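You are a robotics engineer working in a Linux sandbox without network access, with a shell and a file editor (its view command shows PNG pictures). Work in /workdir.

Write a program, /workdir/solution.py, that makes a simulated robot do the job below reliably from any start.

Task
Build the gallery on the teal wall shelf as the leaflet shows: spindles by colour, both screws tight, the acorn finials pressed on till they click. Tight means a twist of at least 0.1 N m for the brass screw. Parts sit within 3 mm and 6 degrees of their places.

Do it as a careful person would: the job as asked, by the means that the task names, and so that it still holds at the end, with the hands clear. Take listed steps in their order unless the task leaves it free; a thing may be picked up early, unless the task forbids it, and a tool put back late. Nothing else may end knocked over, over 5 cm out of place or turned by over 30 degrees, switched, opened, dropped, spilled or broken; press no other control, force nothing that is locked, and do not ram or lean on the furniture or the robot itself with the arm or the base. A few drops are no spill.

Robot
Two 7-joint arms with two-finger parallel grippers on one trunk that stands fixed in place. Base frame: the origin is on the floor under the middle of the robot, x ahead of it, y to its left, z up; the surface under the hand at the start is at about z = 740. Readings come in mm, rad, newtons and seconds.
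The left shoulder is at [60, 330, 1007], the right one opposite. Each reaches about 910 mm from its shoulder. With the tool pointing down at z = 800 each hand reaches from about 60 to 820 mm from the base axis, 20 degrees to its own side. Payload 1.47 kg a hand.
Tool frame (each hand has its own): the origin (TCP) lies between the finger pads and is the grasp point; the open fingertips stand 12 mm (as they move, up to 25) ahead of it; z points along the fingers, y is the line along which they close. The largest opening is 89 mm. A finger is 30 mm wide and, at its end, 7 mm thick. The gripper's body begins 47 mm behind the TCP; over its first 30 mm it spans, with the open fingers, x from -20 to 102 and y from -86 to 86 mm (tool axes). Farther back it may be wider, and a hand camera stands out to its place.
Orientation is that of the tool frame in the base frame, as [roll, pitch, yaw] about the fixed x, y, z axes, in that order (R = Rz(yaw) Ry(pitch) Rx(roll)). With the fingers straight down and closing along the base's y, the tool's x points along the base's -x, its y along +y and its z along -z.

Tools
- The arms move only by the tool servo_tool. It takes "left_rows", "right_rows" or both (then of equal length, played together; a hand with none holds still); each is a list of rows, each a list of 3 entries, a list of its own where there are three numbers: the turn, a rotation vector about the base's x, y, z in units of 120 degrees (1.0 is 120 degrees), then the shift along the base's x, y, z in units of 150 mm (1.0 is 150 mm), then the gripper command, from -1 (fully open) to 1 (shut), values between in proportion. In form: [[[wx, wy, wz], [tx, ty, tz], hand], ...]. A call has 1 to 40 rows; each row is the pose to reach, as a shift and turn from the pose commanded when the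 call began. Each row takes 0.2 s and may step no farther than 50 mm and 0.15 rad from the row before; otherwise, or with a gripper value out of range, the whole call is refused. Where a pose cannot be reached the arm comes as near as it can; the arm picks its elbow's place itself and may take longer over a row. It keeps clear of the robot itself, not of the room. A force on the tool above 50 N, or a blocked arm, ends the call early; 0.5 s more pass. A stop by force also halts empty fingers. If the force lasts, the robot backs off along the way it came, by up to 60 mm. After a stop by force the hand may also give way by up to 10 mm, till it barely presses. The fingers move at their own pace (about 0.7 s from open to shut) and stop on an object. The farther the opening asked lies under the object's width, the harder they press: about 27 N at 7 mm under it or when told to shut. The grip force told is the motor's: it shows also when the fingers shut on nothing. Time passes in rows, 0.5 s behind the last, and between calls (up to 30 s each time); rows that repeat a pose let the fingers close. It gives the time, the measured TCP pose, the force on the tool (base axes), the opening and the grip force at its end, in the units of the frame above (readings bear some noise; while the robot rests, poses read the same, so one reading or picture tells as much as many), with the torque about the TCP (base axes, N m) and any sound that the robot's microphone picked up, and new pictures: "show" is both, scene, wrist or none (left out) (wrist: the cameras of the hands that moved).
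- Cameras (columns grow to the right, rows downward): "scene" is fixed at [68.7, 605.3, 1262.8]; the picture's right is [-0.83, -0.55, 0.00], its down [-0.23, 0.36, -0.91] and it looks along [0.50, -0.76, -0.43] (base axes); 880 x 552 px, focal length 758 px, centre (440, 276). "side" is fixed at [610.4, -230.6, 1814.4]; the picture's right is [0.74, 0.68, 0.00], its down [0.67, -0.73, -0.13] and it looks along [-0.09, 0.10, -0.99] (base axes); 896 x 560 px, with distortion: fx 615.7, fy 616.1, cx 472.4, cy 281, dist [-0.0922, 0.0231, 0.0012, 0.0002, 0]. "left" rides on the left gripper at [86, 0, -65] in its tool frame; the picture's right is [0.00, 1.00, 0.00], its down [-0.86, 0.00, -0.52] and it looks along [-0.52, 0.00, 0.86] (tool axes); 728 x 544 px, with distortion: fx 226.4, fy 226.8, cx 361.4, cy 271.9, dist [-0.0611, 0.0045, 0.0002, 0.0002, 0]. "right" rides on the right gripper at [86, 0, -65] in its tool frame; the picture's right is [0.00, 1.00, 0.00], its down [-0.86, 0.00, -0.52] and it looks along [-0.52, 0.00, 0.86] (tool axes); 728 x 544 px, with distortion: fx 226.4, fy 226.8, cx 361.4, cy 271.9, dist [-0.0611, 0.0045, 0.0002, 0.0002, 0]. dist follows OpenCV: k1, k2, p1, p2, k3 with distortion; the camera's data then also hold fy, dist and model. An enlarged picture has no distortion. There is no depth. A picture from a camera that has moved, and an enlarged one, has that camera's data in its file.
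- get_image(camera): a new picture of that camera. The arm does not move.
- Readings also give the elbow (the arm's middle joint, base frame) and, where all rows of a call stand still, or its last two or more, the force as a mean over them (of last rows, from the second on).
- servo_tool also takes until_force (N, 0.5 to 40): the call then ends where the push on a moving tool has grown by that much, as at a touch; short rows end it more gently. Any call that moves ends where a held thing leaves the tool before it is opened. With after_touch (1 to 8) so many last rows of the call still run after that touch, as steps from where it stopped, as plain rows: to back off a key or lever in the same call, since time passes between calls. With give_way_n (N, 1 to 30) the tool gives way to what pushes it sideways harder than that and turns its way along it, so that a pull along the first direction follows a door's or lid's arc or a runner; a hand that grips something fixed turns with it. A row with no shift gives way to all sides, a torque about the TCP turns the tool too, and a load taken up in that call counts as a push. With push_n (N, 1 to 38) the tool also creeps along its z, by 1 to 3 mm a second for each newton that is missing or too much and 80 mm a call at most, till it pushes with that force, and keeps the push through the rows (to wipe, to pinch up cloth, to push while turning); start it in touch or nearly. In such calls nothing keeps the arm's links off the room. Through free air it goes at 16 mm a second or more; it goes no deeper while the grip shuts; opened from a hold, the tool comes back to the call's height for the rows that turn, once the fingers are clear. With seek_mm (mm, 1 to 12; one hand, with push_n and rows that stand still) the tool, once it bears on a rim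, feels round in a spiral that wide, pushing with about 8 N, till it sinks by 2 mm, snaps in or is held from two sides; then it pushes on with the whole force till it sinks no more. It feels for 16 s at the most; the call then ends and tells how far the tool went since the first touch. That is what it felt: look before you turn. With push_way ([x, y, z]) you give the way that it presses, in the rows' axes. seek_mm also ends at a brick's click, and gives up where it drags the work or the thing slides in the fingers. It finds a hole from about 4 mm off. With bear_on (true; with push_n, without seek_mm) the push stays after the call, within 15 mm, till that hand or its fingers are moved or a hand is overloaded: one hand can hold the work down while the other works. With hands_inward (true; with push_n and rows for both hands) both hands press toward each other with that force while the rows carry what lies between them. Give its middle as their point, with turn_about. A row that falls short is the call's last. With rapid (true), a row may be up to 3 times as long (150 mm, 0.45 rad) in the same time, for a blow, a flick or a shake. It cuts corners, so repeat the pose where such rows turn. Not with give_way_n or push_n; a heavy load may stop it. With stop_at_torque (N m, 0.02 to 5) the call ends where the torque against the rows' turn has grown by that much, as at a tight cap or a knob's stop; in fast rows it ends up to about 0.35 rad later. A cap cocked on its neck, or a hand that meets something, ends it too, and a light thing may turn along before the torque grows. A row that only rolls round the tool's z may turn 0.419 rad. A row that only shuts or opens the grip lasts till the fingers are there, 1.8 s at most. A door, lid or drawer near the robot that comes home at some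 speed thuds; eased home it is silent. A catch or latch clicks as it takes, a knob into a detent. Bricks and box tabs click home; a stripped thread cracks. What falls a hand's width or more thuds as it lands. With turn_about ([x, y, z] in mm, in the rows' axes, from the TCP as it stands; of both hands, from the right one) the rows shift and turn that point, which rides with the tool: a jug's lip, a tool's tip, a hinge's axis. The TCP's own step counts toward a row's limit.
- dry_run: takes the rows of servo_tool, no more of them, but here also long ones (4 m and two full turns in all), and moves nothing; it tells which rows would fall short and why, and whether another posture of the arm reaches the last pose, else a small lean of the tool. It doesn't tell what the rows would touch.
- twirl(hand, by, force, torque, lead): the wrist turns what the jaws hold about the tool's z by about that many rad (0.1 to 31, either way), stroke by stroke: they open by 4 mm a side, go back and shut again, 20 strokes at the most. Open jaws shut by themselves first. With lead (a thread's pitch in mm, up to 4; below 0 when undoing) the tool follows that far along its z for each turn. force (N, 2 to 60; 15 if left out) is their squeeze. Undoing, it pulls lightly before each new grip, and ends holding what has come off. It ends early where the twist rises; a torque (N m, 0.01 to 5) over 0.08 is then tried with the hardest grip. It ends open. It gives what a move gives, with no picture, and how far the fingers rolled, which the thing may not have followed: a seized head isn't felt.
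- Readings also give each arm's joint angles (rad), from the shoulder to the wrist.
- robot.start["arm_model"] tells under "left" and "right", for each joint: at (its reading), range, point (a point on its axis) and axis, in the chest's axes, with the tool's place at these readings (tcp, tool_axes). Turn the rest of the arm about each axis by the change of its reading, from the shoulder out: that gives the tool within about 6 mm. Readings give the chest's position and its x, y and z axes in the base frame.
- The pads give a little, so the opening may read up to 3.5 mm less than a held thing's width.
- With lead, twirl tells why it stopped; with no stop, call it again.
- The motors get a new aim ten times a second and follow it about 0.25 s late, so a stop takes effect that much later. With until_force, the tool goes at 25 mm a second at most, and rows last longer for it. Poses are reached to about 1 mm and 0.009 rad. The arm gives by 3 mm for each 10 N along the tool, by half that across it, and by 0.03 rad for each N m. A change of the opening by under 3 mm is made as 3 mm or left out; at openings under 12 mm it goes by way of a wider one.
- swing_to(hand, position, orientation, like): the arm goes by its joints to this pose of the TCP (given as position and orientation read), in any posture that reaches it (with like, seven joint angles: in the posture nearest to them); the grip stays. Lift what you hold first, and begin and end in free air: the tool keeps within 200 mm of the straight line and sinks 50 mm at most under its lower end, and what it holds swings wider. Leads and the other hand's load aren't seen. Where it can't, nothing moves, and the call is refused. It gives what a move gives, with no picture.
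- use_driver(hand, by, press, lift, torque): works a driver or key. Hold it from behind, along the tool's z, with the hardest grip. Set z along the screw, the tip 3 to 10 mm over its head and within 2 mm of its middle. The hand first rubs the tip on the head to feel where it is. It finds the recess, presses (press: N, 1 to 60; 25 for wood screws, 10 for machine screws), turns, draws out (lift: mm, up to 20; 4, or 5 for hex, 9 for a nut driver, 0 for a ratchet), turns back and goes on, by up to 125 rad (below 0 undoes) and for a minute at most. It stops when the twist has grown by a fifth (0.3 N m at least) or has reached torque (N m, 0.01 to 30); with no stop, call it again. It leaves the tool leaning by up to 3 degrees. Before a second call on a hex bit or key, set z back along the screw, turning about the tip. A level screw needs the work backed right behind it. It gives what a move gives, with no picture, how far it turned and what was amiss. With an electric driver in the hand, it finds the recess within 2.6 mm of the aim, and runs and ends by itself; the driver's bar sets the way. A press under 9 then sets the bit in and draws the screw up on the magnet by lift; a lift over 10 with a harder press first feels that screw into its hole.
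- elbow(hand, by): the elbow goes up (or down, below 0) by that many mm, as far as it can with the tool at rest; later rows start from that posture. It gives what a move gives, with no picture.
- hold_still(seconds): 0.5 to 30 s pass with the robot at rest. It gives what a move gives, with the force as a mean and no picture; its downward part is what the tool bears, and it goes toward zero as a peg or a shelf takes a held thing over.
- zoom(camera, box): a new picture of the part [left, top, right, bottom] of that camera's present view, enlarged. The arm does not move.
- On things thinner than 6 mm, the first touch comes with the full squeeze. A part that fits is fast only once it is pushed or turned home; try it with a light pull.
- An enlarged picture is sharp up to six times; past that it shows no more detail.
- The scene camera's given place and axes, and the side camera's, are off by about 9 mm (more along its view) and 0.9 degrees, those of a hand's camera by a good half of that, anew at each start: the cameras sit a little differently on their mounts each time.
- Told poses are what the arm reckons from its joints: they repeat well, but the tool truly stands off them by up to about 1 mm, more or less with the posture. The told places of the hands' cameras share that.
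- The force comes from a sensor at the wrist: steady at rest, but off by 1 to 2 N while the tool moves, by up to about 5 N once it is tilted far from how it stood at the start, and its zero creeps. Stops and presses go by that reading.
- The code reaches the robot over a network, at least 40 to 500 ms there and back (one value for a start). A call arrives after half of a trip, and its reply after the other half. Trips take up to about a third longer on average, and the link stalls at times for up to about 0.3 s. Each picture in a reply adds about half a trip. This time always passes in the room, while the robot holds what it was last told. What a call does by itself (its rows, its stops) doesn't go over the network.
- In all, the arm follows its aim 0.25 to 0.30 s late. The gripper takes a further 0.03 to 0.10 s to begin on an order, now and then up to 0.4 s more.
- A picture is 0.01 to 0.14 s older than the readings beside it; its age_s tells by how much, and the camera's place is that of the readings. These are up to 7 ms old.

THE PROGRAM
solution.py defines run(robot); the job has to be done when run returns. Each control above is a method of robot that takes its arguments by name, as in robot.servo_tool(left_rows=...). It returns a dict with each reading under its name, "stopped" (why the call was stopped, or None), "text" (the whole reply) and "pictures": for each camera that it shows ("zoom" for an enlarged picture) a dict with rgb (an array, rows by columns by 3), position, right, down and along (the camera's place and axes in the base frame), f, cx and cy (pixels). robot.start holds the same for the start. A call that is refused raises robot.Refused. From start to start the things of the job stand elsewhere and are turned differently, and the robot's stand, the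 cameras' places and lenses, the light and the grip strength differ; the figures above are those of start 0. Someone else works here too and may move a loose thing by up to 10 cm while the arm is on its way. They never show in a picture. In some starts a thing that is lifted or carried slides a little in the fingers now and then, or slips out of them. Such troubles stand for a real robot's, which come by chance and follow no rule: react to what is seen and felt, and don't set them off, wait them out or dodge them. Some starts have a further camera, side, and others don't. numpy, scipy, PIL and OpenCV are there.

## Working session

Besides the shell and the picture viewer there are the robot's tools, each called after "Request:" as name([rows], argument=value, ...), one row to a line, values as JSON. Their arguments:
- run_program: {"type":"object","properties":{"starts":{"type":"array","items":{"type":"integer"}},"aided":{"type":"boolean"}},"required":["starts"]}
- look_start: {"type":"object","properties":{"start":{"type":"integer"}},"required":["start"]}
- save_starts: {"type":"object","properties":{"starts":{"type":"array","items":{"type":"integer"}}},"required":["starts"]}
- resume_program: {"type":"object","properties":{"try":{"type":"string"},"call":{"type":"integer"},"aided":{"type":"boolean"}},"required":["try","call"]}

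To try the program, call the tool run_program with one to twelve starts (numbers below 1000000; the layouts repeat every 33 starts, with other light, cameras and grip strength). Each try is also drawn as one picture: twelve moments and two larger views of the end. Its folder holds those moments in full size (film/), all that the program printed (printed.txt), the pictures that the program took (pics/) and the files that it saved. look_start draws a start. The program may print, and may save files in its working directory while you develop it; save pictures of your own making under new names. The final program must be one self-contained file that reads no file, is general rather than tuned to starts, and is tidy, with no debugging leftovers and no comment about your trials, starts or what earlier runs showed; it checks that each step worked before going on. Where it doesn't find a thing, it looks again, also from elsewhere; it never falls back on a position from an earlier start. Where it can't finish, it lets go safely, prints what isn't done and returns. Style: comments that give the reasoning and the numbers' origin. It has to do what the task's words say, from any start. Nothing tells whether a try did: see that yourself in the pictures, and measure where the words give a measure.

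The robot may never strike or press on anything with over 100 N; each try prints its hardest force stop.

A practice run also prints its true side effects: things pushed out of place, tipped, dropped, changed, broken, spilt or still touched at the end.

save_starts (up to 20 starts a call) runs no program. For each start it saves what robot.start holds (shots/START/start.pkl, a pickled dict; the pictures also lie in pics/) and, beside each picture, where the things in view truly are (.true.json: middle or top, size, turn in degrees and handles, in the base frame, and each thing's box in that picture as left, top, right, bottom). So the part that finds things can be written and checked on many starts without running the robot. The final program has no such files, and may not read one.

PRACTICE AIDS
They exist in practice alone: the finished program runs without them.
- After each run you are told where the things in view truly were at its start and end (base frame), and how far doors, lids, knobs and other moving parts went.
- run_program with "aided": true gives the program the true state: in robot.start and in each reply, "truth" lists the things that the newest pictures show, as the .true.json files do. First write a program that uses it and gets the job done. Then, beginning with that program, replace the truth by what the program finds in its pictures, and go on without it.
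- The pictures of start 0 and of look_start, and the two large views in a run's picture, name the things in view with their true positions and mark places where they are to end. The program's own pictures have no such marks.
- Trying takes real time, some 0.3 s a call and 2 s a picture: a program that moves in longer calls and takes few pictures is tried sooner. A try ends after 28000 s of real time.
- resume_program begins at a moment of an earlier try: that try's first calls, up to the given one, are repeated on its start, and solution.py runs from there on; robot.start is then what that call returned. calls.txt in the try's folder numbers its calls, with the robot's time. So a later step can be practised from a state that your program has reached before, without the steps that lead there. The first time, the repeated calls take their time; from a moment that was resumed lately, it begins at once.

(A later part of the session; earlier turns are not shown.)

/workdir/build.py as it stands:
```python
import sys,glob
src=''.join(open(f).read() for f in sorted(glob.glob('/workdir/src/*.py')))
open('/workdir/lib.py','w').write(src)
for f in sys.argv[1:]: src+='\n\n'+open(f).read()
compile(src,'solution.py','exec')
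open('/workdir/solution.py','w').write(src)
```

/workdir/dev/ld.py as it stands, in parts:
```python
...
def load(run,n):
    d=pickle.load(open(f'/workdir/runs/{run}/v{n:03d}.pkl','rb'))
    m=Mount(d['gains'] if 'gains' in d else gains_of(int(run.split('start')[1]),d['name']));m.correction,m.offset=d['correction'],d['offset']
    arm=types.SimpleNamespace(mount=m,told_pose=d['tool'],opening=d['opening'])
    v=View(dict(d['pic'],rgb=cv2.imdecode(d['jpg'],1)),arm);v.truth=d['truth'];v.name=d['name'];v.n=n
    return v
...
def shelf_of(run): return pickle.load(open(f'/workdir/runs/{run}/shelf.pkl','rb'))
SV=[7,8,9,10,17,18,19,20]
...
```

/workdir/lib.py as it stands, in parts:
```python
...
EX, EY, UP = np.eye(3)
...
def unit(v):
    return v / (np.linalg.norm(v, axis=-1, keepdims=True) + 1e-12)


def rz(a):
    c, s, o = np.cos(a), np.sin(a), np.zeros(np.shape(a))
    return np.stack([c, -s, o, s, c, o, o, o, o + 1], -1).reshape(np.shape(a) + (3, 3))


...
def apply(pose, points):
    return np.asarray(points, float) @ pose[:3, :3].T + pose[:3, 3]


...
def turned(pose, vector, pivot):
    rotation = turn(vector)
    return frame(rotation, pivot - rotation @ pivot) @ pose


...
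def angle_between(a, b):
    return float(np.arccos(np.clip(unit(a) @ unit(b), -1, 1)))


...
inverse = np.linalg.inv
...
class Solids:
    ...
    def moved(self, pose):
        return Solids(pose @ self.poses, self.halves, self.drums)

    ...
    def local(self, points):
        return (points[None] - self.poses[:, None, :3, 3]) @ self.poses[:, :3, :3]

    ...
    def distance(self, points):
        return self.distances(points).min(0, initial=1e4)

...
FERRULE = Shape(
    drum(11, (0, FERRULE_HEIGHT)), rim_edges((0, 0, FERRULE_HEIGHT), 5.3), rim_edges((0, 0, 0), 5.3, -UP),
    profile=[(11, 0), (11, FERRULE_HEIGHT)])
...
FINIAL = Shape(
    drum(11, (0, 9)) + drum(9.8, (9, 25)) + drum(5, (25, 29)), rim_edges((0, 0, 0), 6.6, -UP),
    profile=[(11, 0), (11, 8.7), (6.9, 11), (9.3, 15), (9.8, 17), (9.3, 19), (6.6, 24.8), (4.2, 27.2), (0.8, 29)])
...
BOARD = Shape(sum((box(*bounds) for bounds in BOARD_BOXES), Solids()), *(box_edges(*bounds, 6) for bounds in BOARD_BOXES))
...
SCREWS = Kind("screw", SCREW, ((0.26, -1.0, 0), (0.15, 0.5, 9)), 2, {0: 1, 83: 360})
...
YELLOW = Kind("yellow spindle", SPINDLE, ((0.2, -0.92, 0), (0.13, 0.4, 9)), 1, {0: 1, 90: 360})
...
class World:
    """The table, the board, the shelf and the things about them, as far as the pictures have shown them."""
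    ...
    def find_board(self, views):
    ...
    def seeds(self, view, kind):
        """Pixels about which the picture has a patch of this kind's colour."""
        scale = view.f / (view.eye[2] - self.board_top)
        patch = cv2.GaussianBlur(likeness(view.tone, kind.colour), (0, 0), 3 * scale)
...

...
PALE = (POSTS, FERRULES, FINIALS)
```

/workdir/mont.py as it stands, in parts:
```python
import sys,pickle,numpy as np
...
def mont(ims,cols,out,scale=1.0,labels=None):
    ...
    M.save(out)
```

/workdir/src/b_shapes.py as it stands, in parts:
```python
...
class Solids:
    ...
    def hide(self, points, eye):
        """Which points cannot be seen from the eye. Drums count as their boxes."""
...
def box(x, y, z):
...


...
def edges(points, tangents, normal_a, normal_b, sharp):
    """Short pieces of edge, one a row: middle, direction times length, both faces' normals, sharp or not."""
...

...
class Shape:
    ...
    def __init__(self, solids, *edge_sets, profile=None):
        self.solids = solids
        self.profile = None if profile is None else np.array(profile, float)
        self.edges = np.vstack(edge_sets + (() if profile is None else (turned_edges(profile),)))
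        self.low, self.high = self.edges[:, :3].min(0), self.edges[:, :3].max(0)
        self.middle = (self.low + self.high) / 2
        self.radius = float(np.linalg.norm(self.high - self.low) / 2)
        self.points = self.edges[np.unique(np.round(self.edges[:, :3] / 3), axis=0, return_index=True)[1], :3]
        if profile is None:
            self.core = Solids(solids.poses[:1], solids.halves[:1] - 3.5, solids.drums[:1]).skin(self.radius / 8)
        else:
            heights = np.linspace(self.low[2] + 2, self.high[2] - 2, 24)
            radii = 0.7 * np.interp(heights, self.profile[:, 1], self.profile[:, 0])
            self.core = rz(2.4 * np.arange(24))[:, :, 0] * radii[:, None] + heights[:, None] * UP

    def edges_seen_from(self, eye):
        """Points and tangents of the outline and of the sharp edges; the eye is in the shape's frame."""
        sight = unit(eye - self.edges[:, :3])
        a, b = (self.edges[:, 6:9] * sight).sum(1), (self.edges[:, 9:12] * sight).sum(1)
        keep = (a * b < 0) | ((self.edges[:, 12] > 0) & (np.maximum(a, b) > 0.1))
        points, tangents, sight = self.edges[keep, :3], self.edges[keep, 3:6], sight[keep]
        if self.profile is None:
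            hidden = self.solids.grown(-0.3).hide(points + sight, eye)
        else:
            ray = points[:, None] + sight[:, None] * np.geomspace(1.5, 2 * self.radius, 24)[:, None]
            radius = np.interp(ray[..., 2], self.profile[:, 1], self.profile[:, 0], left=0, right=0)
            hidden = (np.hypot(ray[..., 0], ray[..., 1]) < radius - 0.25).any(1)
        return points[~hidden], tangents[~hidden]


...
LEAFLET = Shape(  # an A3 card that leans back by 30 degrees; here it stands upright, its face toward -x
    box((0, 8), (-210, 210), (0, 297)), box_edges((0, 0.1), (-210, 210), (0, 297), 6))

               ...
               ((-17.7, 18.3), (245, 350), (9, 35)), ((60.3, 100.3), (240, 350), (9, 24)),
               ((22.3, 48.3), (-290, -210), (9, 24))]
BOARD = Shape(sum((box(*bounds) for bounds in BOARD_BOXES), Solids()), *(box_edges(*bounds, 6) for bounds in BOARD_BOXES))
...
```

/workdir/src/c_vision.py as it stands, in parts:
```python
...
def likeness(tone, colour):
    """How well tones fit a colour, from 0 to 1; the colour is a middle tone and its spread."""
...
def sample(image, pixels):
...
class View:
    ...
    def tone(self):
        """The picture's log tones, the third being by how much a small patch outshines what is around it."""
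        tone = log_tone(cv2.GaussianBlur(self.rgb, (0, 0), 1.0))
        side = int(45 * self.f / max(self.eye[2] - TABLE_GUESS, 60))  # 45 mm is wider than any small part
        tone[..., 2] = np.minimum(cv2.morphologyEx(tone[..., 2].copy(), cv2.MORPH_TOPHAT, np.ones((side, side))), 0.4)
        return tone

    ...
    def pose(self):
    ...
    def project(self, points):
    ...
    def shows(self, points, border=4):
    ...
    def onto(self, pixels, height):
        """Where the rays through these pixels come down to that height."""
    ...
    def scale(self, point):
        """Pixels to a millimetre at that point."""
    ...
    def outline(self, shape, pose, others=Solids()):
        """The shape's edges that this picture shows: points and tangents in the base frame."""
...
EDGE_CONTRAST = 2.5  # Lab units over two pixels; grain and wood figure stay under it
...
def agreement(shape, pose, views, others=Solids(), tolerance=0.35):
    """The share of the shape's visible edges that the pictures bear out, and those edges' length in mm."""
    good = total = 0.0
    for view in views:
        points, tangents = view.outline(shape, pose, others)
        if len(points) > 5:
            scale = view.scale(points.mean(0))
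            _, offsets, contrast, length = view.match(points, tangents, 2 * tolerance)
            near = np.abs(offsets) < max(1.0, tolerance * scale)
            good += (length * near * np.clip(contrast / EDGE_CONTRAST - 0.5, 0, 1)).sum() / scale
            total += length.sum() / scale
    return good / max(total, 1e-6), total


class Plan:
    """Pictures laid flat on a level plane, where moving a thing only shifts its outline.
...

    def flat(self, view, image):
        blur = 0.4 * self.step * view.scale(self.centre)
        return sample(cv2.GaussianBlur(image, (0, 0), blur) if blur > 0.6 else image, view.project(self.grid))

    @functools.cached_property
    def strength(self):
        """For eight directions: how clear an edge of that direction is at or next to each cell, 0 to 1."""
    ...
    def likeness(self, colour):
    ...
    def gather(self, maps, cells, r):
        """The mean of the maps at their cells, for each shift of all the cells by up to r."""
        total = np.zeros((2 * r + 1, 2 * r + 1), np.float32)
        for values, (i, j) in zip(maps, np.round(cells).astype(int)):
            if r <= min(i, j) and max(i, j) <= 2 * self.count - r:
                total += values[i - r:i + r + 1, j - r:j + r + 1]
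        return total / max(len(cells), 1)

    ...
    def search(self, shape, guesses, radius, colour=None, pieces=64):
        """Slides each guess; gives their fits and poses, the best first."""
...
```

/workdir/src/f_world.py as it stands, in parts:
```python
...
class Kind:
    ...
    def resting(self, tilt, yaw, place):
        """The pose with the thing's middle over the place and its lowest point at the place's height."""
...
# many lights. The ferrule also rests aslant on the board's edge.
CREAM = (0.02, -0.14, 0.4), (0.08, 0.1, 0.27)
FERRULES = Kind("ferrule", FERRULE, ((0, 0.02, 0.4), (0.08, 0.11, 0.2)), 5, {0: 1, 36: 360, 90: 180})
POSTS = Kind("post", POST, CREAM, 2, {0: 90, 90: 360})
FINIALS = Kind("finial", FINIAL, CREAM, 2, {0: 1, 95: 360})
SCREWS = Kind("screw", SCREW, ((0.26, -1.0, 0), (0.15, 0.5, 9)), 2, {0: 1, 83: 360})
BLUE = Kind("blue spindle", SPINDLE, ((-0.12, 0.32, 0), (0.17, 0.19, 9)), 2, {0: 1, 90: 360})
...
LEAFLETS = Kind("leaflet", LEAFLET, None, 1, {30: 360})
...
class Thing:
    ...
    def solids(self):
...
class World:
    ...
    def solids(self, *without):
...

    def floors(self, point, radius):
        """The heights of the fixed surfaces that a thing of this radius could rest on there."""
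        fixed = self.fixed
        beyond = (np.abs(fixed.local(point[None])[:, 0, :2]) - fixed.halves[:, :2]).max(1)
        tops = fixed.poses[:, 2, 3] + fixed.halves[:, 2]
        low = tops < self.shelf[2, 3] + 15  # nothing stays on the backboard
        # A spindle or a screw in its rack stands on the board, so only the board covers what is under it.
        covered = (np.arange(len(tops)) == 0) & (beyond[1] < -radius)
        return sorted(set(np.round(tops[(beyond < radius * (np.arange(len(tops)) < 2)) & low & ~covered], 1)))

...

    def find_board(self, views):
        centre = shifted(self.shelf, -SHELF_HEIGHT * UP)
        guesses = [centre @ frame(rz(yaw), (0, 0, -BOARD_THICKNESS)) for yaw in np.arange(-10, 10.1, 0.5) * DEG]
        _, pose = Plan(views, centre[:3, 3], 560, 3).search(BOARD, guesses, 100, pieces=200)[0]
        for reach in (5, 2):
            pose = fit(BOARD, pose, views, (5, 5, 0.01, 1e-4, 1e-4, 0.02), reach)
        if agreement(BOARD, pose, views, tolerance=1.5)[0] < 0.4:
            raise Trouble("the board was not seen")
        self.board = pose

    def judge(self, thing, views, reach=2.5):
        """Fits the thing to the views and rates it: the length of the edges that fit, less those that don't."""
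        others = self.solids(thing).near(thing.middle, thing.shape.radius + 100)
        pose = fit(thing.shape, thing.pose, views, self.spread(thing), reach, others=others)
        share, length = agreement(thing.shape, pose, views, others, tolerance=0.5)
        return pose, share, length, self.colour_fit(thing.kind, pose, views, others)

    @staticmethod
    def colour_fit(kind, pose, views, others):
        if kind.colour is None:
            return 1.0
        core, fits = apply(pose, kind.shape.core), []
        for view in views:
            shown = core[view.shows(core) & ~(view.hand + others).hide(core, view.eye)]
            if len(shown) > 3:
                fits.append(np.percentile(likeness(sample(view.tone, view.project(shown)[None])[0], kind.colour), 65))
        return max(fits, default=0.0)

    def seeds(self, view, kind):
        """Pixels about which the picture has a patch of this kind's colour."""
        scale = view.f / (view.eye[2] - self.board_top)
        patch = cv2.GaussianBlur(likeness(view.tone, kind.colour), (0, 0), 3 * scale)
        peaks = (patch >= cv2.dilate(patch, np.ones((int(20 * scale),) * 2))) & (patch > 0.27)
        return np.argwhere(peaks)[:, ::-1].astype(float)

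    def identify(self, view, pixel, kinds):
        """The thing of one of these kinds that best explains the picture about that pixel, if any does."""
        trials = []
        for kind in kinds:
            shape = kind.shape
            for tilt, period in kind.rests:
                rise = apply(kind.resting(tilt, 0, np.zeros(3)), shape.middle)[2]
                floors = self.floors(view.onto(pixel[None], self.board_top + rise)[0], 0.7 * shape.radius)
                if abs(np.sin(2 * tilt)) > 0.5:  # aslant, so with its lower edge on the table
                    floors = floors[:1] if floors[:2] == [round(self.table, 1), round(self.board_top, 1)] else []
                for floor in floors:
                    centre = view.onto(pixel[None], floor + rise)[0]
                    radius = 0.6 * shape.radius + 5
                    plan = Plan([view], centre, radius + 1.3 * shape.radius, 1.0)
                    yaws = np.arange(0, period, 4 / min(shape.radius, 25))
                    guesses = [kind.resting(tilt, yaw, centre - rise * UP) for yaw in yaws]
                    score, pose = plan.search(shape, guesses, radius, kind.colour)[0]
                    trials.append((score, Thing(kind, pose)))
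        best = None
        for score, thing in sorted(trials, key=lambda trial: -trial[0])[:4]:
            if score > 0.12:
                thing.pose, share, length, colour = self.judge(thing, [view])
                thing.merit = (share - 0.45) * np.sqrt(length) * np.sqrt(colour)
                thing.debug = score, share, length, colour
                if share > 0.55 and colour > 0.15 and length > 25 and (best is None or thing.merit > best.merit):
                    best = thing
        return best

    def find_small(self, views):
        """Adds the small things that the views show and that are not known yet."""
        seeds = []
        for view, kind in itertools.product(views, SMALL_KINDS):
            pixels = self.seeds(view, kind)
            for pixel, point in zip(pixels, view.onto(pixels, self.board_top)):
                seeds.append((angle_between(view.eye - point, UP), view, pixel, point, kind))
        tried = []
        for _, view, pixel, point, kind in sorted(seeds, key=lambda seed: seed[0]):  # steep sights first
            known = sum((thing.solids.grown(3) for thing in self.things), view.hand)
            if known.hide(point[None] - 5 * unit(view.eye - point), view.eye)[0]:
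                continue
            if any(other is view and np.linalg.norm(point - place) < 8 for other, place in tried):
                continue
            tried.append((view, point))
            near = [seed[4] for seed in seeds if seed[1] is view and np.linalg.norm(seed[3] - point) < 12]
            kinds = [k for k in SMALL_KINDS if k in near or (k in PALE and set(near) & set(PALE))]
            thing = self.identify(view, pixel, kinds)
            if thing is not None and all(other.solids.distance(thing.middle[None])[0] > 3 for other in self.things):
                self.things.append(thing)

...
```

```bash
cd /workdir && python3 - <<'E'
s=open('src/c_vision.py').read()
s=s.replace('''        for values, (i, j) in zip(maps, np.round(cells).astype(int)):
            if r <= min(i, j) and max(i, j) <= 2 * self.count - r:
                total += values[i - r:i + r + 1, j - r:j + r + 1]
''','''        inside = (np.abs(np.round(cells) - self.count) <= self.count - r).all(1).tolist()
        for values, (i, j) in itertools.compress(zip(maps, np.round(cells).astype(int).tolist()), inside):
            total += values[i - r:i + r + 1, j - r:j + r + 1]
''')
s=s.replace("np.clip(contrast / EDGE_CONTRAST - 0.5, 0, 1)","np.clip(contrast / EDGE_CONTRAST - 0.8, 0, 1)")
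s=s.replace('''    def flat(self, view, image):
        blur = 0.4 * self.step * view.scale(self.centre)
        return sample(cv2.GaussianBlur(image, (0, 0), blur) if blur > 0.6 else image, view.project(self.grid))
''','''    def flat(self, view, image):
        blur = 0.4 * self.step * view.scale(self.centre)
        return sample(cv2.GaussianBlur(image, (0, 0), blur) if blur > 1 else image, view.project(self.grid))
''')
open('src/c_vision.py','w').write(s)
s=open('src/b_shapes.py').read()
s=s.replace("(-290, -210)","(-290, -205)")
s=s.replace('''        sight = unit(eye - self.edges[:, :3])
        a, b = (self.edges[:, 6:9] * sight).sum(1), (self.edges[:, 9:12] * sight).sum(1)
        keep = (a * b < 0) | ((self.edges[:, 12] > 0) & (np.maximum(a, b) > 0.1))
        points, tangents, sight = self.edges[keep, :3], self.edges[keep, 3:6], sight[keep]
''','''        a, b = (self.normals @ eye - self.levels) / np.linalg.norm(eye - self.middle)
        keep = (a * b < 0) | ((self.edges[:, 12] > 0) & (np.maximum(a, b) > 0.1))
        points, tangents = self.edges[keep, :3], self.edges[keep, 3:6]
        sight = unit(eye - points)
''')
s=s.replace('''        self.low, self.high =''','''        self.normals = np.stack([self.edges[:, 6:9], self.edges[:, 9:12]])
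        self.levels = (self.normals * self.edges[:, :3]).sum(2)
        self.low, self.high =''')
s=s.replace("np.geomspace(1.5, 2 * self.radius, 24)[:, None]","(1.5 * (1.3 * self.radius) ** np.linspace(0, 1, 16))[:, None]")
s=s.replace("box((0, 8), (-210, 210), (0, 297))","box((0, 8), (-240, 240), (0, 297))")
open('src/b_shapes.py','w').write(s)
s=open('src/f_world.py').read()
a=s.index("    @staticmethod\n    def colour_fit");b=s.index("    def seeds")
s=s[:a]+'''    @staticmethod
    def colour_fit(kind, pose, views, others):
        """How well the thing has its colour, less a penalty where that colour goes on beyond its outline."""
        if kind.colour is None:
            return 1.0
        core, fits = apply(pose, kind.shape.core), []
        for view in views:
            shown = core[view.shows(core) & ~(view.hand + others).hide(core, view.eye)]
            if len(shown) > 3:
                inside = likeness(sample(view.tone, view.project(shown)[None])[0], kind.colour)
                pixels = view.project(apply(pose, kind.shape.points))
                ways = rz(np.arange(32) * np.pi / 16)[:, :2, 0]
                halo = pixels[(pixels @ ways.T).argmax(0)] + 3 * view.scale(core[0]) * ways
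                halo = np.vstack([halo + share * (np.roll(halo, 1, 0) - halo) for share in (0, 0.25, 0.5, 0.75)])
                lengths = np.tile(np.linalg.norm(halo[:32] - np.roll(halo[:32], 1, 0), axis=1), 4)
                outside = np.average(likeness(sample(view.tone, halo[None])[0], kind.colour), weights=lengths)
                fits.append(np.percentile(inside, 65) - 2 * outside)
        return max(fits, default=0.0)

'''+s[b:]
s=s.replace("np.sqrt(length) * np.sqrt(colour)","np.sqrt(length * max(colour, 0))")
s=s.replace("if share > 0.55 and colour > 0.15","if share > 0.5 and colour > 0.1").replace("(share - 0.45)","(share - 0.35)")
open('src/f_world.py','w').write(s)
E
python3 build.py; (python3 dev/t_det.py 0 1 2 7 8 9 > pics/o1.txt &  python3 dev/t_det.py 10 11 12 14 15 18 > pics/o2.txt; wait); cat pics/o1.txt pics/o2.txt | grep -v '^  ok' | cut -c1-150
```

```text
009_start0 board [-22.78   0.13 -29.  ] times [ 0.56  3.6  16.7 ]
  BAD  ferrule [ 380. -465.  756.] tilt 0: ferrule [-3.98 -1.13 -2.18] tilt 15 [  0.62   0.8  124.86   0.95] m 4.9
  BAD  post [688.  76. 791.] tilt 0: post [-1.77 -4.5   2.54] tilt 2 [  0.39   0.81 276.72   0.95] m 7.5
  extra screwdriver [ 670.19 -417.89  764.74] tilt 90 [  0.84   0.53 789.43   1.  ] m 0.5
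  extra leaflet [ 827.47 -101.44  868.5 ] tilt 30 [  0.76   0.57 735.48   1.  ] m 0.6
  extra ferrule [ 583.19 -512.04  760.1 ] tilt 90 [ 0.43  0.8  93.76  0.7 ] m 3.6
  extra ferrule [ 353.76 -208.02  750.74] tilt 90 [ 0.3   0.51 64.64  0.19] m 0.6
  extra ferrule [278.52 -76.31 751.09] tilt 90 [ 0.24  0.52 96.03  0.13] m 0.6
009_start1 board [-22.5    0.23 -29.  ] times [ 0.54  3.38 19.26]
  BAD  ferrule [847. -62. 756.] tilt 0: ferrule [ 2.05  2.2  -6.77] tilt 6 [  0.51   1.   110.98   0.25] m 3.4
  MISS yellow spindle [615. 372. 796.] tilt 0
  extra screwdriver [ 823.56 -262.08  765.25] tilt 90 [  0.87   0.61 757.82   1.  ] m 0.6
  extra leaflet [953.09 -91.54 869.32] tilt 30 [  0.82   0.68 789.07   1.  ] m 0.7
  extra yellow spindle [611.39 371.66 821.22] tilt 0 [  0.5    0.54 200.36   0.58] m 2.1
  extra finial [ 781.66 -267.71  760.06] tilt 95 [  0.45   0.73 131.11   0.78] m 3.8
009_start2 board [-23.02   0.02 -29.  ] times [ 0.51  3.14 15.12]
  MISS yellow spindle [565. 372. 796.] tilt 0
  extra screwdriver [ 773.77 -262.04  764.81] tilt 90 [  0.83   0.61 760.17   1.  ] m 0.6
  extra leaflet [985.01  80.83 868.95] tilt 31 [  0.72   0.96 661.41   1.  ] m 1.0
  extra yellow spindle [562.29 372.13 820.81] tilt 0 [  0.55   0.6  201.66   0.69] m 3.0
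  extra finial [ 708.74 -261.1   759.56] tilt 95 [  0.64   0.58 153.83   0.89] m 2.7
  extra ferrule [464.78   3.72 751.39] tilt 79 [ 0.47  0.65 64.14  0.48] m 1.7
009_start7 board [-23.15  -0.3  -29.  ] times [ 0.52  3.63 16.62]
  BAD  ferrule [ 482. -503.  756.] tilt 0: ferrule [-1.24 -0.27 -3.66] tilt 17 [  0.67   0.99 116.76   0.96] m 6.7
  MISS yellow spindle [565. 222. 796.] tilt 0
  BAD  ferrule [ 795. -204.  756.] tilt 0: ferrule [ 1.93  1.41 -3.07] tilt 11 [  0.59   1.   122.25   0.95] m 7.0
  extra screwdriver [ 773.34 -413.    765.05] tilt 90 [  0.87   0.64 768.13   1.  ] m 0.6
  extra leaflet [945.12 -74.7  870.24] tilt 31 [   0.87    0.92 1074.55    1.  ] m 0.9
  extra yellow spindle [562.11 221.15 821.01] tilt 0 [  0.51   0.63 200.13   0.61] m 3.1
  extra finial [ 711.18 -461.04  764.  ] tilt 0 [  0.5    0.65 160.25   0.65] m 3.1
  extra ferrule [ 466.15 -420.01  760.46] tilt 103 [ 0.34  0.57 76.85  0.27] m 1.0
  extra ferrule [ 363.04 -253.62  751.5 ] tilt 90 [ 0.13  0.54 68.89  0.25] m 0.8
009_start8 board [-22.84  -0.47 -29.01] times [ 0.48  3.15 15.36]
  BAD  ferrule [ 422. -111.  756.] tilt 0: ferrule [-3.04 -4.03 -3.93] tilt 19 [  0.71   0.84 119.24   0.82] m 4.8
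  MISS yellow spindle [515. 372. 796.] tilt 0
  extra screwdriver [ 722.78 -267.43  764.43] tilt 90 [  0.87   0.55 772.77   1.  ] m 0.5
  extra leaflet [898.89  67.33 868.66] tilt 30 [  0.88   0.88 702.44   1.  ] m 0.9
  extra yellow spindle [511.71 368.33 820.3 ] tilt 0 [  0.53   0.55 197.79   0.63] m 2.3
  extra finial [ 612.54 -397.85  750.24] tilt 95 [  0.43   0.83 137.79   0.57] m 4.3
009_start9 board [-22.52  -0.17 -29.  ] times [ 0.54  3.68 16.86]
  MISS yellow spindle [515. 422. 796.] tilt 0
  BAD  ferrule [556.  63. 756.] tilt 0: finial [ 0.89 -1.47  8.43] tilt 0 [  0.21   0.59 155.15   0.12] m 1.0
  MISS screw [ 620. -198.  762.] tilt 0
  extra screwdriver [ 724.09 -215.56  765.47] tilt 90 [  0.84   0.69 779.45   1.  ] m 0.7
  extra leaflet [914.11  34.86 869.49] tilt 30 [  0.87   0.91 676.98   1.  ] m 0.9
  extra yellow spindle [512.05 418.69 821.43] tilt 0 [  0.53   0.54 202.23   0.61] m 2.1
  extra finial [ 647.21 -273.55  760.28] tilt 95 [  0.33   0.66 182.23   0.53] m 3.1
  extra ferrule [381.71  49.18 751.9 ] tilt 90 [  0.42   0.51 119.81   0.16] m 0.7
009_start10 board [-22.95  -0.3  -29.01] times [ 0.55  3.67 14.15]
  MISS yellow spindle [565. 272. 796.] tilt 0
  BAD  ferrule [ 498. -485.  752.] tilt 38: ferrule [ 0.22 -1.85  5.23] tilt 9 [  0.44   0.68 143.48   0.8 ] m 3.5
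  extra screwdriver [ 773.93 -367.3   766.11] tilt 90 [  0.86   0.69 736.77   1.  ] m 0.7
  extra leaflet [956.96 -99.06 869.75] tilt 29 [  0.89   0.71 559.53   1.  ] m 0.7
  extra yellow spindle [561.21 268.12 822.04] tilt 0 [  0.55   0.63 204.23   0.74] m 3.4
  extra finial [ 711.74 -315.15  760.86] tilt 95 [  0.59   0.55 182.9    0.91] m 2.6
009_start11 board [-22.76   0.03 -29.01] times [ 0.53  3.3  16.18]
  MISS yellow spindle [515. 222. 796.] tilt 0
  extra screwdriver [ 724.33 -415.27  764.29] tilt 90 [  0.86   0.7  740.88   1.  ] m 0.7
  extra leaflet [ 921.53 -185.7   868.64] tilt 30 [  0.85   0.91 638.36   1.  ] m 0.9
  extra yellow spindle [512.91 218.4  820.52] tilt 1 [  0.48   0.6  200.81   0.59] m 2.7
  extra finial [ 627.77 -521.88  749.65] tilt 90 [  0.37   0.75 148.95   0.74] m 4.2
  extra ferrule [756.51  97.49 760.01] tilt 99 [ 0.34  0.51 97.81  0.74] m 1.3
009_start12 board [-23.17  -0.22 -29.  ] times [ 0.48  3.38 14.45]
  MISS yellow spindle [565. 322. 796.] tilt 0
  extra screwdriver [ 774.65 -315.13  765.  ] tilt 90 [  0.86   0.67 780.21   1.  ] m 0.7
  extra leaflet [944.87 -93.5  869.95] tilt 31 [   0.89    0.82 1091.95    1.  ] m 0.8
  extra yellow spindle [561.78 318.06 820.93] tilt 0 [  0.53   0.6  201.63   0.57] m 2.6
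  extra finial [ 730.6  -360.2   759.77] tilt 95 [  0.53   0.74 153.29   0.82] m 4.4
009_start14 board [-22.87  -0.05 -29.  ] times [ 0.5   3.19 15.9 ]
  BAD  ferrule [ 430. -150.  756.] tilt 0: ferrule [-0.1  -4.35 -3.93] tilt 26 [  0.76   0.66 131.08   0.96] m 3.5
  MISS yellow spindle [515. 272. 796.] tilt 0
  BAD  ferrule [ 421. -281.  756.] tilt 0: ferrule [ 0.3  -3.15 -7.41] tilt 3 [  0.65   0.99 118.97   0.93] m 6.7
  extra screwdriver [ 725.33 -364.37  765.04] tilt 90 [  0.86   0.63 774.82   1.  ] m 0.6
  extra leaflet [ 908.32 -138.68  869.6 ] tilt 31 [  0.88   0.81 818.61   1.  ] m 0.8
  extra yellow spindle [513.68 269.11 820.91] tilt 0 [  0.51   0.56 200.45   0.55] m 2.2
  extra ferrule [ 625.53 -482.49  751.22] tilt 94 [ 0.27  0.53 85.49  0.66] m 1.4
  extra ferrule [295.16 -39.76 751.41] tilt 90 [ 0.42  0.56 85.9   0.16] m 0.8
  extra ferrule [ 416.83 -399.73  760.64] tilt 100 [  0.42   0.55 103.7    0.78] m 1.8
009_start15 board [-23.2   -0.54 -29.  ] times [ 0.47  3.37 17.97]
  MISS post [802. 214. 751.] tilt 90
  extra screwdriver [ 721.88 -314.13  764.  ] tilt 90 [  0.84   0.54 760.36   1.  ] m 0.5
  extra leaflet [ 879.15 -107.47  869.36] tilt 32 [   0.84    0.83 1073.55    1.  ] m 0.8
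  extra finial [ 666.12 -382.17  758.96] tilt 95 [  0.41   0.67 182.52   0.73] m 3.7
  extra post [787.09 207.08 750.45] tilt 90 [  0.3    0.58 344.04   0.63] m 3.4
  extra ferrule [376.96 -13.11 750.7 ] tilt 90 [ 0.31  0.52 97.03  0.29] m 0.9
009_start18 board [-23.26  -0.26 -29.  ] times [ 0.54  3.52 13.49]
  BAD  ferrule [ 535. -205.  756.] tilt 0: ferrule [-2.53 -0.7   1.94] tilt 8 [  0.84   0.73 126.57   0.96] m 4.2
  BAD  ferrule [ 529. -152.  756.] tilt 0: ferrule [-3.75 -3.28 -7.92] tilt 7 [  0.73   0.78 109.1    0.95] m 4.4
  MISS yellow spindle [615. 222. 796.] tilt 0
  extra screwdriver [ 820.82 -416.71  764.43] tilt 90 [  0.88   0.59 762.32   1.  ] m 0.6
  extra leaflet [ 994.36 -216.11  868.28] tilt 30 [  0.88   0.72 876.28   1.  ] m 0.7
  extra yellow spindle [609.49 219.06 820.52] tilt 0 [  0.55   0.55 201.57   0.68] m 2.4
  extra ferrule [ 757.3  -462.4   755.99] tilt 0 [  0.28   0.52 135.01   0.22] m 0.9
```

```bash
cd /workdir && cat > dev/t9.py <<'E'
import sys,time
sys.path.insert(0,'/workdir/dev')
from ld import *
from mont import mont
cases=[(0,(583,-512,760)),(14,(625,-482,751)),(14,(543,-449,759)),(18,(757,-462,756)),(9,(620,-198,770)),(12,(670,-298,770)),(9,(556,63,756)),(15,(802,214,751)),(10,(712,-315,760)),(2,(454,-25,750)),(10,(498,-485,752)),(1,(847,-62,756))]
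ims=[];lab=[]
for i,c in cases:
    c=np.array(c,float);vs=sorted([v for v in (load('009_start%d'%i,n) for n in SV) if v.shows(c,10)],key=lambda v:angle_between(v.eye-c,UP))[:2]
    for v in (vs+vs)[:2]:
        p=v.project(c);s=3.2 if i!=15 else 1.6
        ims.append(cv2.warpAffine(v.rgb,np.float32([[s,0,120-s*p[0]],[0,s,120-s*p[1]]]),(240,240),flags=cv2.INTER_CUBIC));lab.append(f'{i} v{v.n}')
mont(ims,8,'pics/m.png',1,lab)
E
python3 dev/t9.py
```

```text
(no output)
```

View /workdir/pics/m.png

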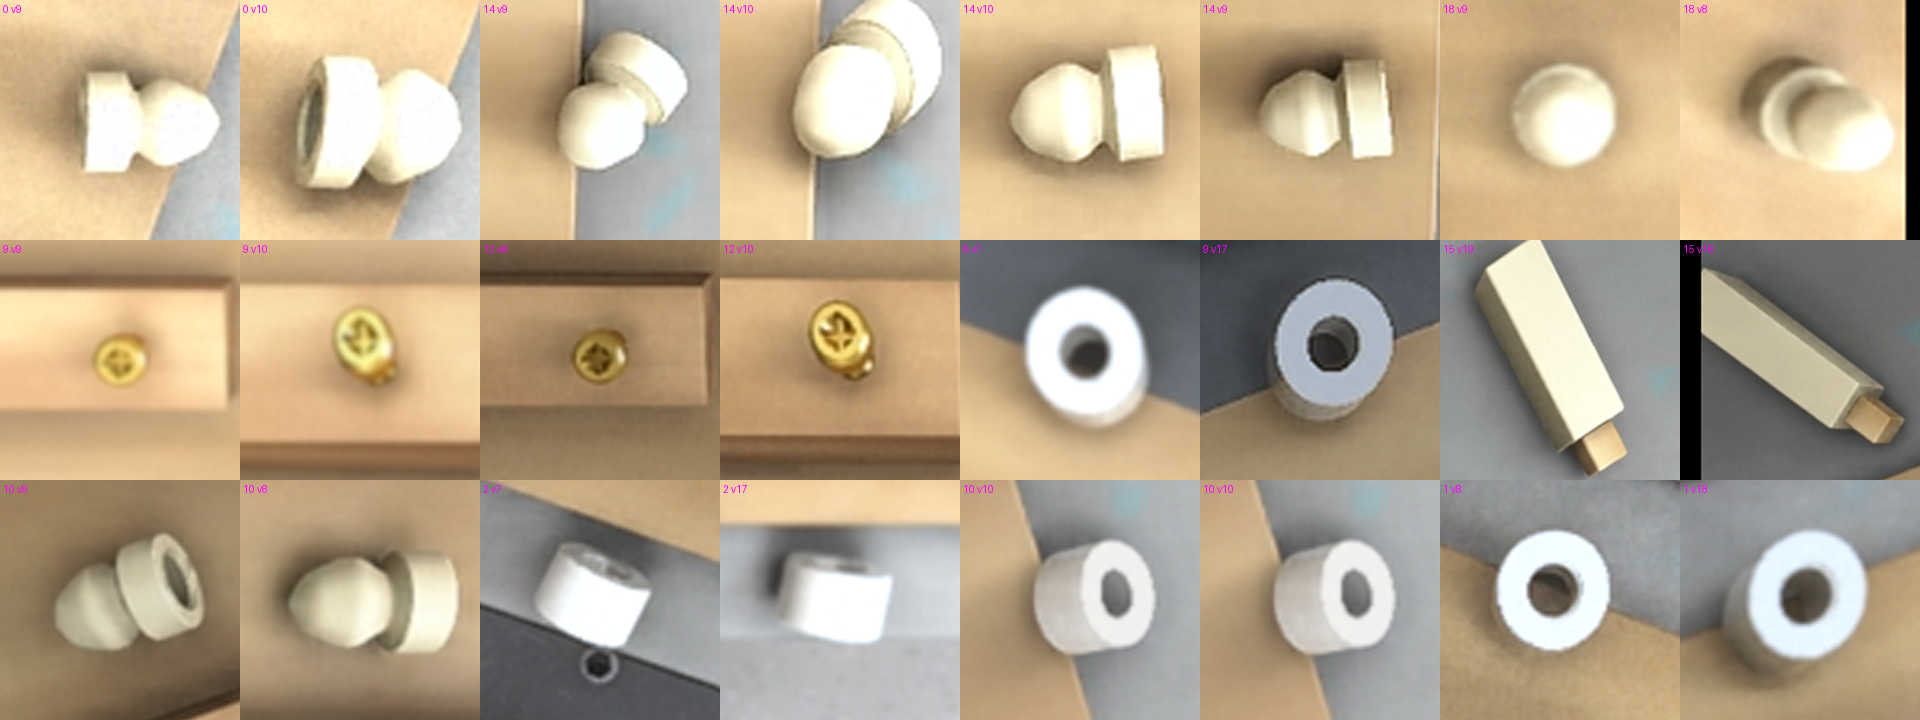

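```bash
cd /workdir && python3 - <<'E'
s=open('src/c_vision.py').read()
s=s.replace('''        tone[..., 2] = np.minimum(cv2.morphologyEx(tone[..., 2].copy(), cv2.MORPH_TOPHAT, np.ones((side, side))), 0.4)
''','''        green_and_blue = np.dstack([tone[..., 2], tone[..., 2] + tone[..., 1]])
        tone[..., 2] = np.minimum(cv2.morphologyEx(green_and_blue, cv2.MORPH_TOPHAT, np.ones((side, side))).max(2), 0.4)
''')
open('src/c_vision.py','w').write(s)
s=open('src/f_world.py').read()
s=s.replace("((0, 0.02, 0.4), (0.08, 0.11, 0.2)), 5, {0: 1, 36: 360, 90: 180})","((-0.02, 0.04, 0.4), (0.1, 0.15, 0.2)), 5, {0: 1, 90: 180, 37: 360})")
s=s.replace("(0.02, -0.14, 0.4), (0.08, 0.1, 0.27)","(0.02, -0.11, 0.4), (0.08, 0.13, 0.27)")
s=s.replace("{0: 1, 95: 360}","{0: 1, 95: 360, 68: 360, 122: 360}")
s=s.replace("((0.26, -1.0, 0), (0.15, 0.5, 9)), 2, {0: 1, 83: 360}","((0.22, -1.0, 0), (0.17, 0.52, 9)), 2, {0: 1, 83: 360, 60: 360, 106: 360}")
a=s.index("    def floors(");b=s.index("    def find_board")
s=s[:a]+'''    def beyond_board(self, point):
        """How far outside the board's edge the point lies; below 0 over the board."""
        return float((np.abs(apply(inverse(self.board), point)[:2]) - BOARD.high[:2]).max())

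    def floors(self, kind, tilt, point):
        """The heights on which a thing with its middle about there could rest at that tilt."""
        beyond, slack = self.beyond_board(point), 0.7 * kind.shape.radius
        if abs(np.sin(2 * tilt)) > 0.4:  # aslant: leaning on the board's edge, its lower end on the table
            return [self.table] if -slack < beyond < 2 * slack else []
        floors = [self.table] * (beyond > -slack) + [self.board_top] * (beyond < slack)
        if tilt > 0 or kind.shape in (FERRULE, FINIAL):  # the others stand only in the holes of blocks and shelf
            fixed = self.fixed
            over = (np.abs(fixed.local(point[None])[:, 0, :2]) < fixed.halves[:, :2]).all(1)
            tops = (fixed.poses[:, 2, 3] + fixed.halves[:, 2])[over]
            floors += [top for top in tops if self.board_top + 5 < top < self.board_top + 30]
        return floors

    def can_rest(self, thing):
        """Whether the pose is a possible one: not inside the board, nor hanging in the air beside it."""
        points = apply(thing.pose, thing.shape.points)
        if points[:, 2].min() > self.table + 5:
            return self.beyond_board(thing.middle) < 4
        gap = BOARD.solids.moved(self.board).distance(points).min()
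        aslant = abs(thing.pose[2, 2] * np.linalg.norm(thing.pose[2, :2])) > 0.2
        return -3.5 < gap < (3.5 if aslant else np.inf)

    @staticmethod
    def spread(thing):
        """How far a first guess at a resting thing may be off: little in height and tilt, unless it leans."""
        aslant = abs(thing.pose[2, 2] * np.linalg.norm(thing.pose[2, :2])) > 0.2 and thing.kind is not LEAFLETS
        return (4, 4, 0.6, 0.1, 0.1, 0.3) if aslant else (4, 4, 0.15, 0.005, 0.005, 0.3)

'''+s[b:]
a=s.index("    def identify(");b=s.index("    def find_small")
s=s[:a]+'''    def identify(self, view, pixel, kinds):
        """The thing of one of these kinds that best explains the picture about that pixel, if any does."""
        trials = []
        for kind in kinds:
            shape, radius = kind.shape, 0.8 * kind.shape.radius
            for tilt, period in kind.rests:
                rise = apply(kind.resting(tilt, 0, np.zeros(3)), shape.middle)[2]
                for floor in self.floors(kind, tilt, view.onto(pixel[None], self.board_top + rise)[0]):
                    centre = view.onto(pixel[None], floor + rise)[0]
                    plan = Plan([view], centre, radius + 1.3 * shape.radius, 1.0)
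                    if plan.strength.max((1, 2)).min() < 0.3:  # every part has clear edges in most directions
                        continue
                    first = kind.resting(tilt, 0, centre - rise * UP)
                    guesses = [turned(first, yaw * UP, centre) for yaw in np.arange(0, period, 4 / min(shape.radius, 30))]
                    found = [(score, Thing(kind, pose)) for score, pose in plan.search(shape, guesses, radius, kind.colour)]
                    found = [(score, thing) for score, thing in found[:12] if score > 0.15 and self.can_rest(thing)]
                    other_way = [f for f in found if f[1].pose[:2, 2] @ found[0][1].pose[:2, 2] < 0]
                    trials += found[:1] + other_way[:1]
        best = None
        for score, thing in sorted(trials, key=lambda trial: -trial[0])[:6]:
            thing.pose, share, length, colour = self.judge(thing, [view])
            thing.merit = (share - 0.35) * np.sqrt(length * max(colour, 0))
            thing.debug = score, share, length, colour
            if share > 0.5 and thing.merit > (0.8 if best is None else best.merit) and self.can_rest(thing):
                best = thing
        return best

'''+s[b:]
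open('src/f_world.py','w').write(s)
E
python3 build.py; (python3 dev/t_det.py 0 1 2 7 8 9 > pics/o1.txt &  python3 dev/t_det.py 10 11 12 14 15 18 > pics/o2.txt; wait); cat pics/o1.txt pics/o2.txt | grep -v '^  ok\|leaflet\|driver' | cut -c1-150
```

```text
009_start0 board [-22.78   0.13 -29.  ] times [ 0.53  3.98 32.88]
  MISS yellow spindle [465. 222. 796.] tilt 0
  extra ferrule [ 583.19 -512.01  760.06] tilt 90 [ 0.43  0.77 93.77  0.63] m 3.3
  extra post [354.99 -93.23 750.89] tilt 90 [  0.18   0.51 365.08   0.09] m 0.9
  extra post [354.74 -23.14 750.89] tilt 90 [  0.19   0.59 243.97   0.16] m 1.5
009_start1 board [-22.5    0.23 -29.  ] times [ 0.53  3.57 38.58]
  MISS yellow spindle [615. 372. 796.] tilt 0
  extra finial [ 781.31 -268.28  760.08] tilt 95 [  0.53   0.69 131.01   0.81] m 3.5
009_start2 board [-23.02   0.02 -29.  ] times [ 0.57  3.31 26.94]
  MISS yellow spindle [565. 372. 796.] tilt 0
  extra finial [ 708.75 -261.13  759.63] tilt 95 [  0.62   0.59 153.86   0.87] m 2.8
009_start7 board [-23.15  -0.3  -29.  ] times [ 0.55  3.83 30.77]
  MISS yellow spindle [565. 222. 796.] tilt 0
  extra finial [ 711.18 -461.03  763.98] tilt 0 [  0.55   0.64 162.03   0.7 ] m 3.1
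  extra post [ 459.45 -333.99  751.34] tilt 90 [  0.21   0.56 286.5    0.08] m 1.0
  extra post [458.88 -44.96 751.34] tilt 90 [  0.17   0.54 300.07   0.07] m 0.9
  extra post [ 459.27 -259.5   751.34] tilt 90 [  0.18   0.71 183.57   0.11] m 1.6
009_start8 board [-22.84  -0.47 -29.01] times [ 0.51  3.5  31.84]
  MISS yellow spindle [515. 372. 796.] tilt 0
  extra finial [ 612.54 -397.86  750.25] tilt 95 [  0.48   0.83 137.81   0.44] m 3.8
009_start9 board [-22.52  -0.17 -29.  ] times [ 0.5   3.58 28.52]
  MISS yellow spindle [515. 422. 796.] tilt 0
  BAD  screw [ 764. -161.  744.] tilt 83: ferrule [-7.02 -5.29  7.93] tilt 90 [ 0.4   0.51 94.34  0.59] m 1.2
  MISS screw [ 620. -198.  762.] tilt 0
  extra finial [ 647.22 -273.54  760.32] tilt 95 [  0.46   0.66 182.25   0.71] m 3.6
009_start10 board [-22.95  -0.3  -29.01] times [ 0.53  3.69 25.22]
  MISS yellow spindle [565. 272. 796.] tilt 0
  extra finial [ 711.78 -315.19  760.94] tilt 95 [  0.53   0.54 182.94   0.83] m 2.3
  extra post [ 458.8  -282.88  752.41] tilt 90 [  0.21   0.56 226.14   0.08] m 0.9
009_start11 board [-22.76   0.03 -29.01] times [ 0.52  3.59 29.31]
  MISS yellow spindle [515. 222. 796.] tilt 0
  extra finial [ 630.31 -520.21  759.36] tilt 95 [  0.42   0.63 183.22   0.87] m 3.5
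009_start12 board [-23.17  -0.22 -29.  ] times [ 0.48  3.51 27.07]
  MISS yellow spindle [565. 322. 796.] tilt 0
  extra finial [ 730.62 -360.21  759.75] tilt 95 [  0.55   0.75 153.29   0.85] m 4.5
009_start14 board [-22.87  -0.05 -29.  ] times [ 0.56  3.95 29.76]
  MISS yellow spindle [515. 272. 796.] tilt 0
  extra post [411.31 -86.55 751.22] tilt 90 [  0.24   0.52 282.58   0.22] m 1.4
  extra finial [ 628.14 -482.62  755.9 ] tilt 66 [  0.36   0.6  136.09   0.56] m 2.2
  extra post [ 411.51 -349.16  751.21] tilt 90 [  0.2    0.51 278.37   0.22] m 1.3
  extra post [411.52  -0.07 751.21] tilt 90 [  0.19   0.61 270.19   0.08] m 1.2
009_start15 board [-23.2   -0.54 -29.  ] times [ 0.56  3.63 35.5 ]
  BAD  post [802. 214. 751.] tilt 90: post [-8.23 -2.67 -0.52] tilt 90 [  0.39   0.65 349.11   0.61] m 4.4
  extra finial [ 666.14 -382.17  759.04] tilt 95 [  0.5    0.66 182.54   0.76] m 3.7
009_start18 board [-23.26  -0.26 -29.  ] times [ 0.52  3.65 22.36]
  MISS yellow spindle [615. 222. 796.] tilt 0
  extra ferrule [ 757.31 -462.4   755.99] tilt 0 [  0.29   0.51 133.24   0.34] m 1.1
```

```bash
cd /workdir && python3 - <<'E'
s=open('src/c_vision.py').read()
s=s.replace('''        green_and_blue = np.dstack([tone[..., 2], tone[..., 2] + tone[..., 1]])
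        tone[..., 2] = np.minimum(cv2.morphologyEx(green_and_blue, cv2.MORPH_TOPHAT, np.ones((side, side))).max(2), 0.4)
''','''        tone[..., 2] = np.minimum(cv2.morphologyEx(tone[..., 2].copy(), cv2.MORPH_TOPHAT, np.ones((side, side))), 0.4)
''')
open('src/c_vision.py','w').write(s)
E
python3 build.py; cat > dev/t10.py <<'E'
import sys,time
sys.path.insert(0,'/workdir/dev')
from ld import *
from mont import mont
cases=[(0,20,(465,222,796),[YELLOW,SCREWS]),(0,9,(583,-512,760),PALE),(9,9,(620,-198,770),[SCREWS]),(15,19,(802,214,751),PALE),(18,9,(757,-462,756),PALE),(9,9,(764,-161,744),[SCREWS]),(10,9,(712,-315,760),PALE)]
ims=[];lab=[]
J=World.judge
for i,n,c,kinds in cases:
    run='009_start%d'%i;vs=[load(run,k) for k in SV];w=World(shelf_of(run));w.find_board(vs);v=load(run,n);c=np.array(c,float)
    got=[]
    def judge(self,t,views,reach=2.5):
        r=J(self,t,views,reach);got.append((t.kind,r));return r
    World.judge=judge
    p=v.project(c);sd=np.vstack([w.seeds(v,k) for k in kinds]);d=np.linalg.norm(sd-p,axis=1);print(i,'seed dist',d.min() if len(d) else None)
    w.identify(v,sd[d.argmin()] if len(d) and d.min()<60 else p,kinds)
    s=4 if i!=15 else 1.6
    for k,(pose,sh,ln,col) in (got+got[-1:]*4)[:4]:
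        im=cv2.warpAffine(v.rgb,np.float32([[s,0,120-s*p[0]],[0,s,120-s*p[1]]]),(240,240),flags=cv2.INTER_CUBIC)
        P,T=v.outline(k.shape,pose,w.fixed)
        for q in (v.project(P)-p)*s+120: cv2.circle(im,tuple(np.round(q).astype(int).tolist()),1,(255,0,0),-1)
        ims.append(im);lab.append(f'{i} {k.name} {sh:.2f} {ln:.0f} {col:.2f}')
mont(ims,8,'pics/m.png',1,lab)
E
python3 dev/t10.py
```

```text
0 seed dist 12.897226988850198
0 seed dist 3.8629821380839955
9 seed dist 0.34486476660481996
15 seed dist 40.44984748963521
18 seed dist 5.866180181410838
9 seed dist 4.044007913952516
10 seed dist 8.342531225298979
```

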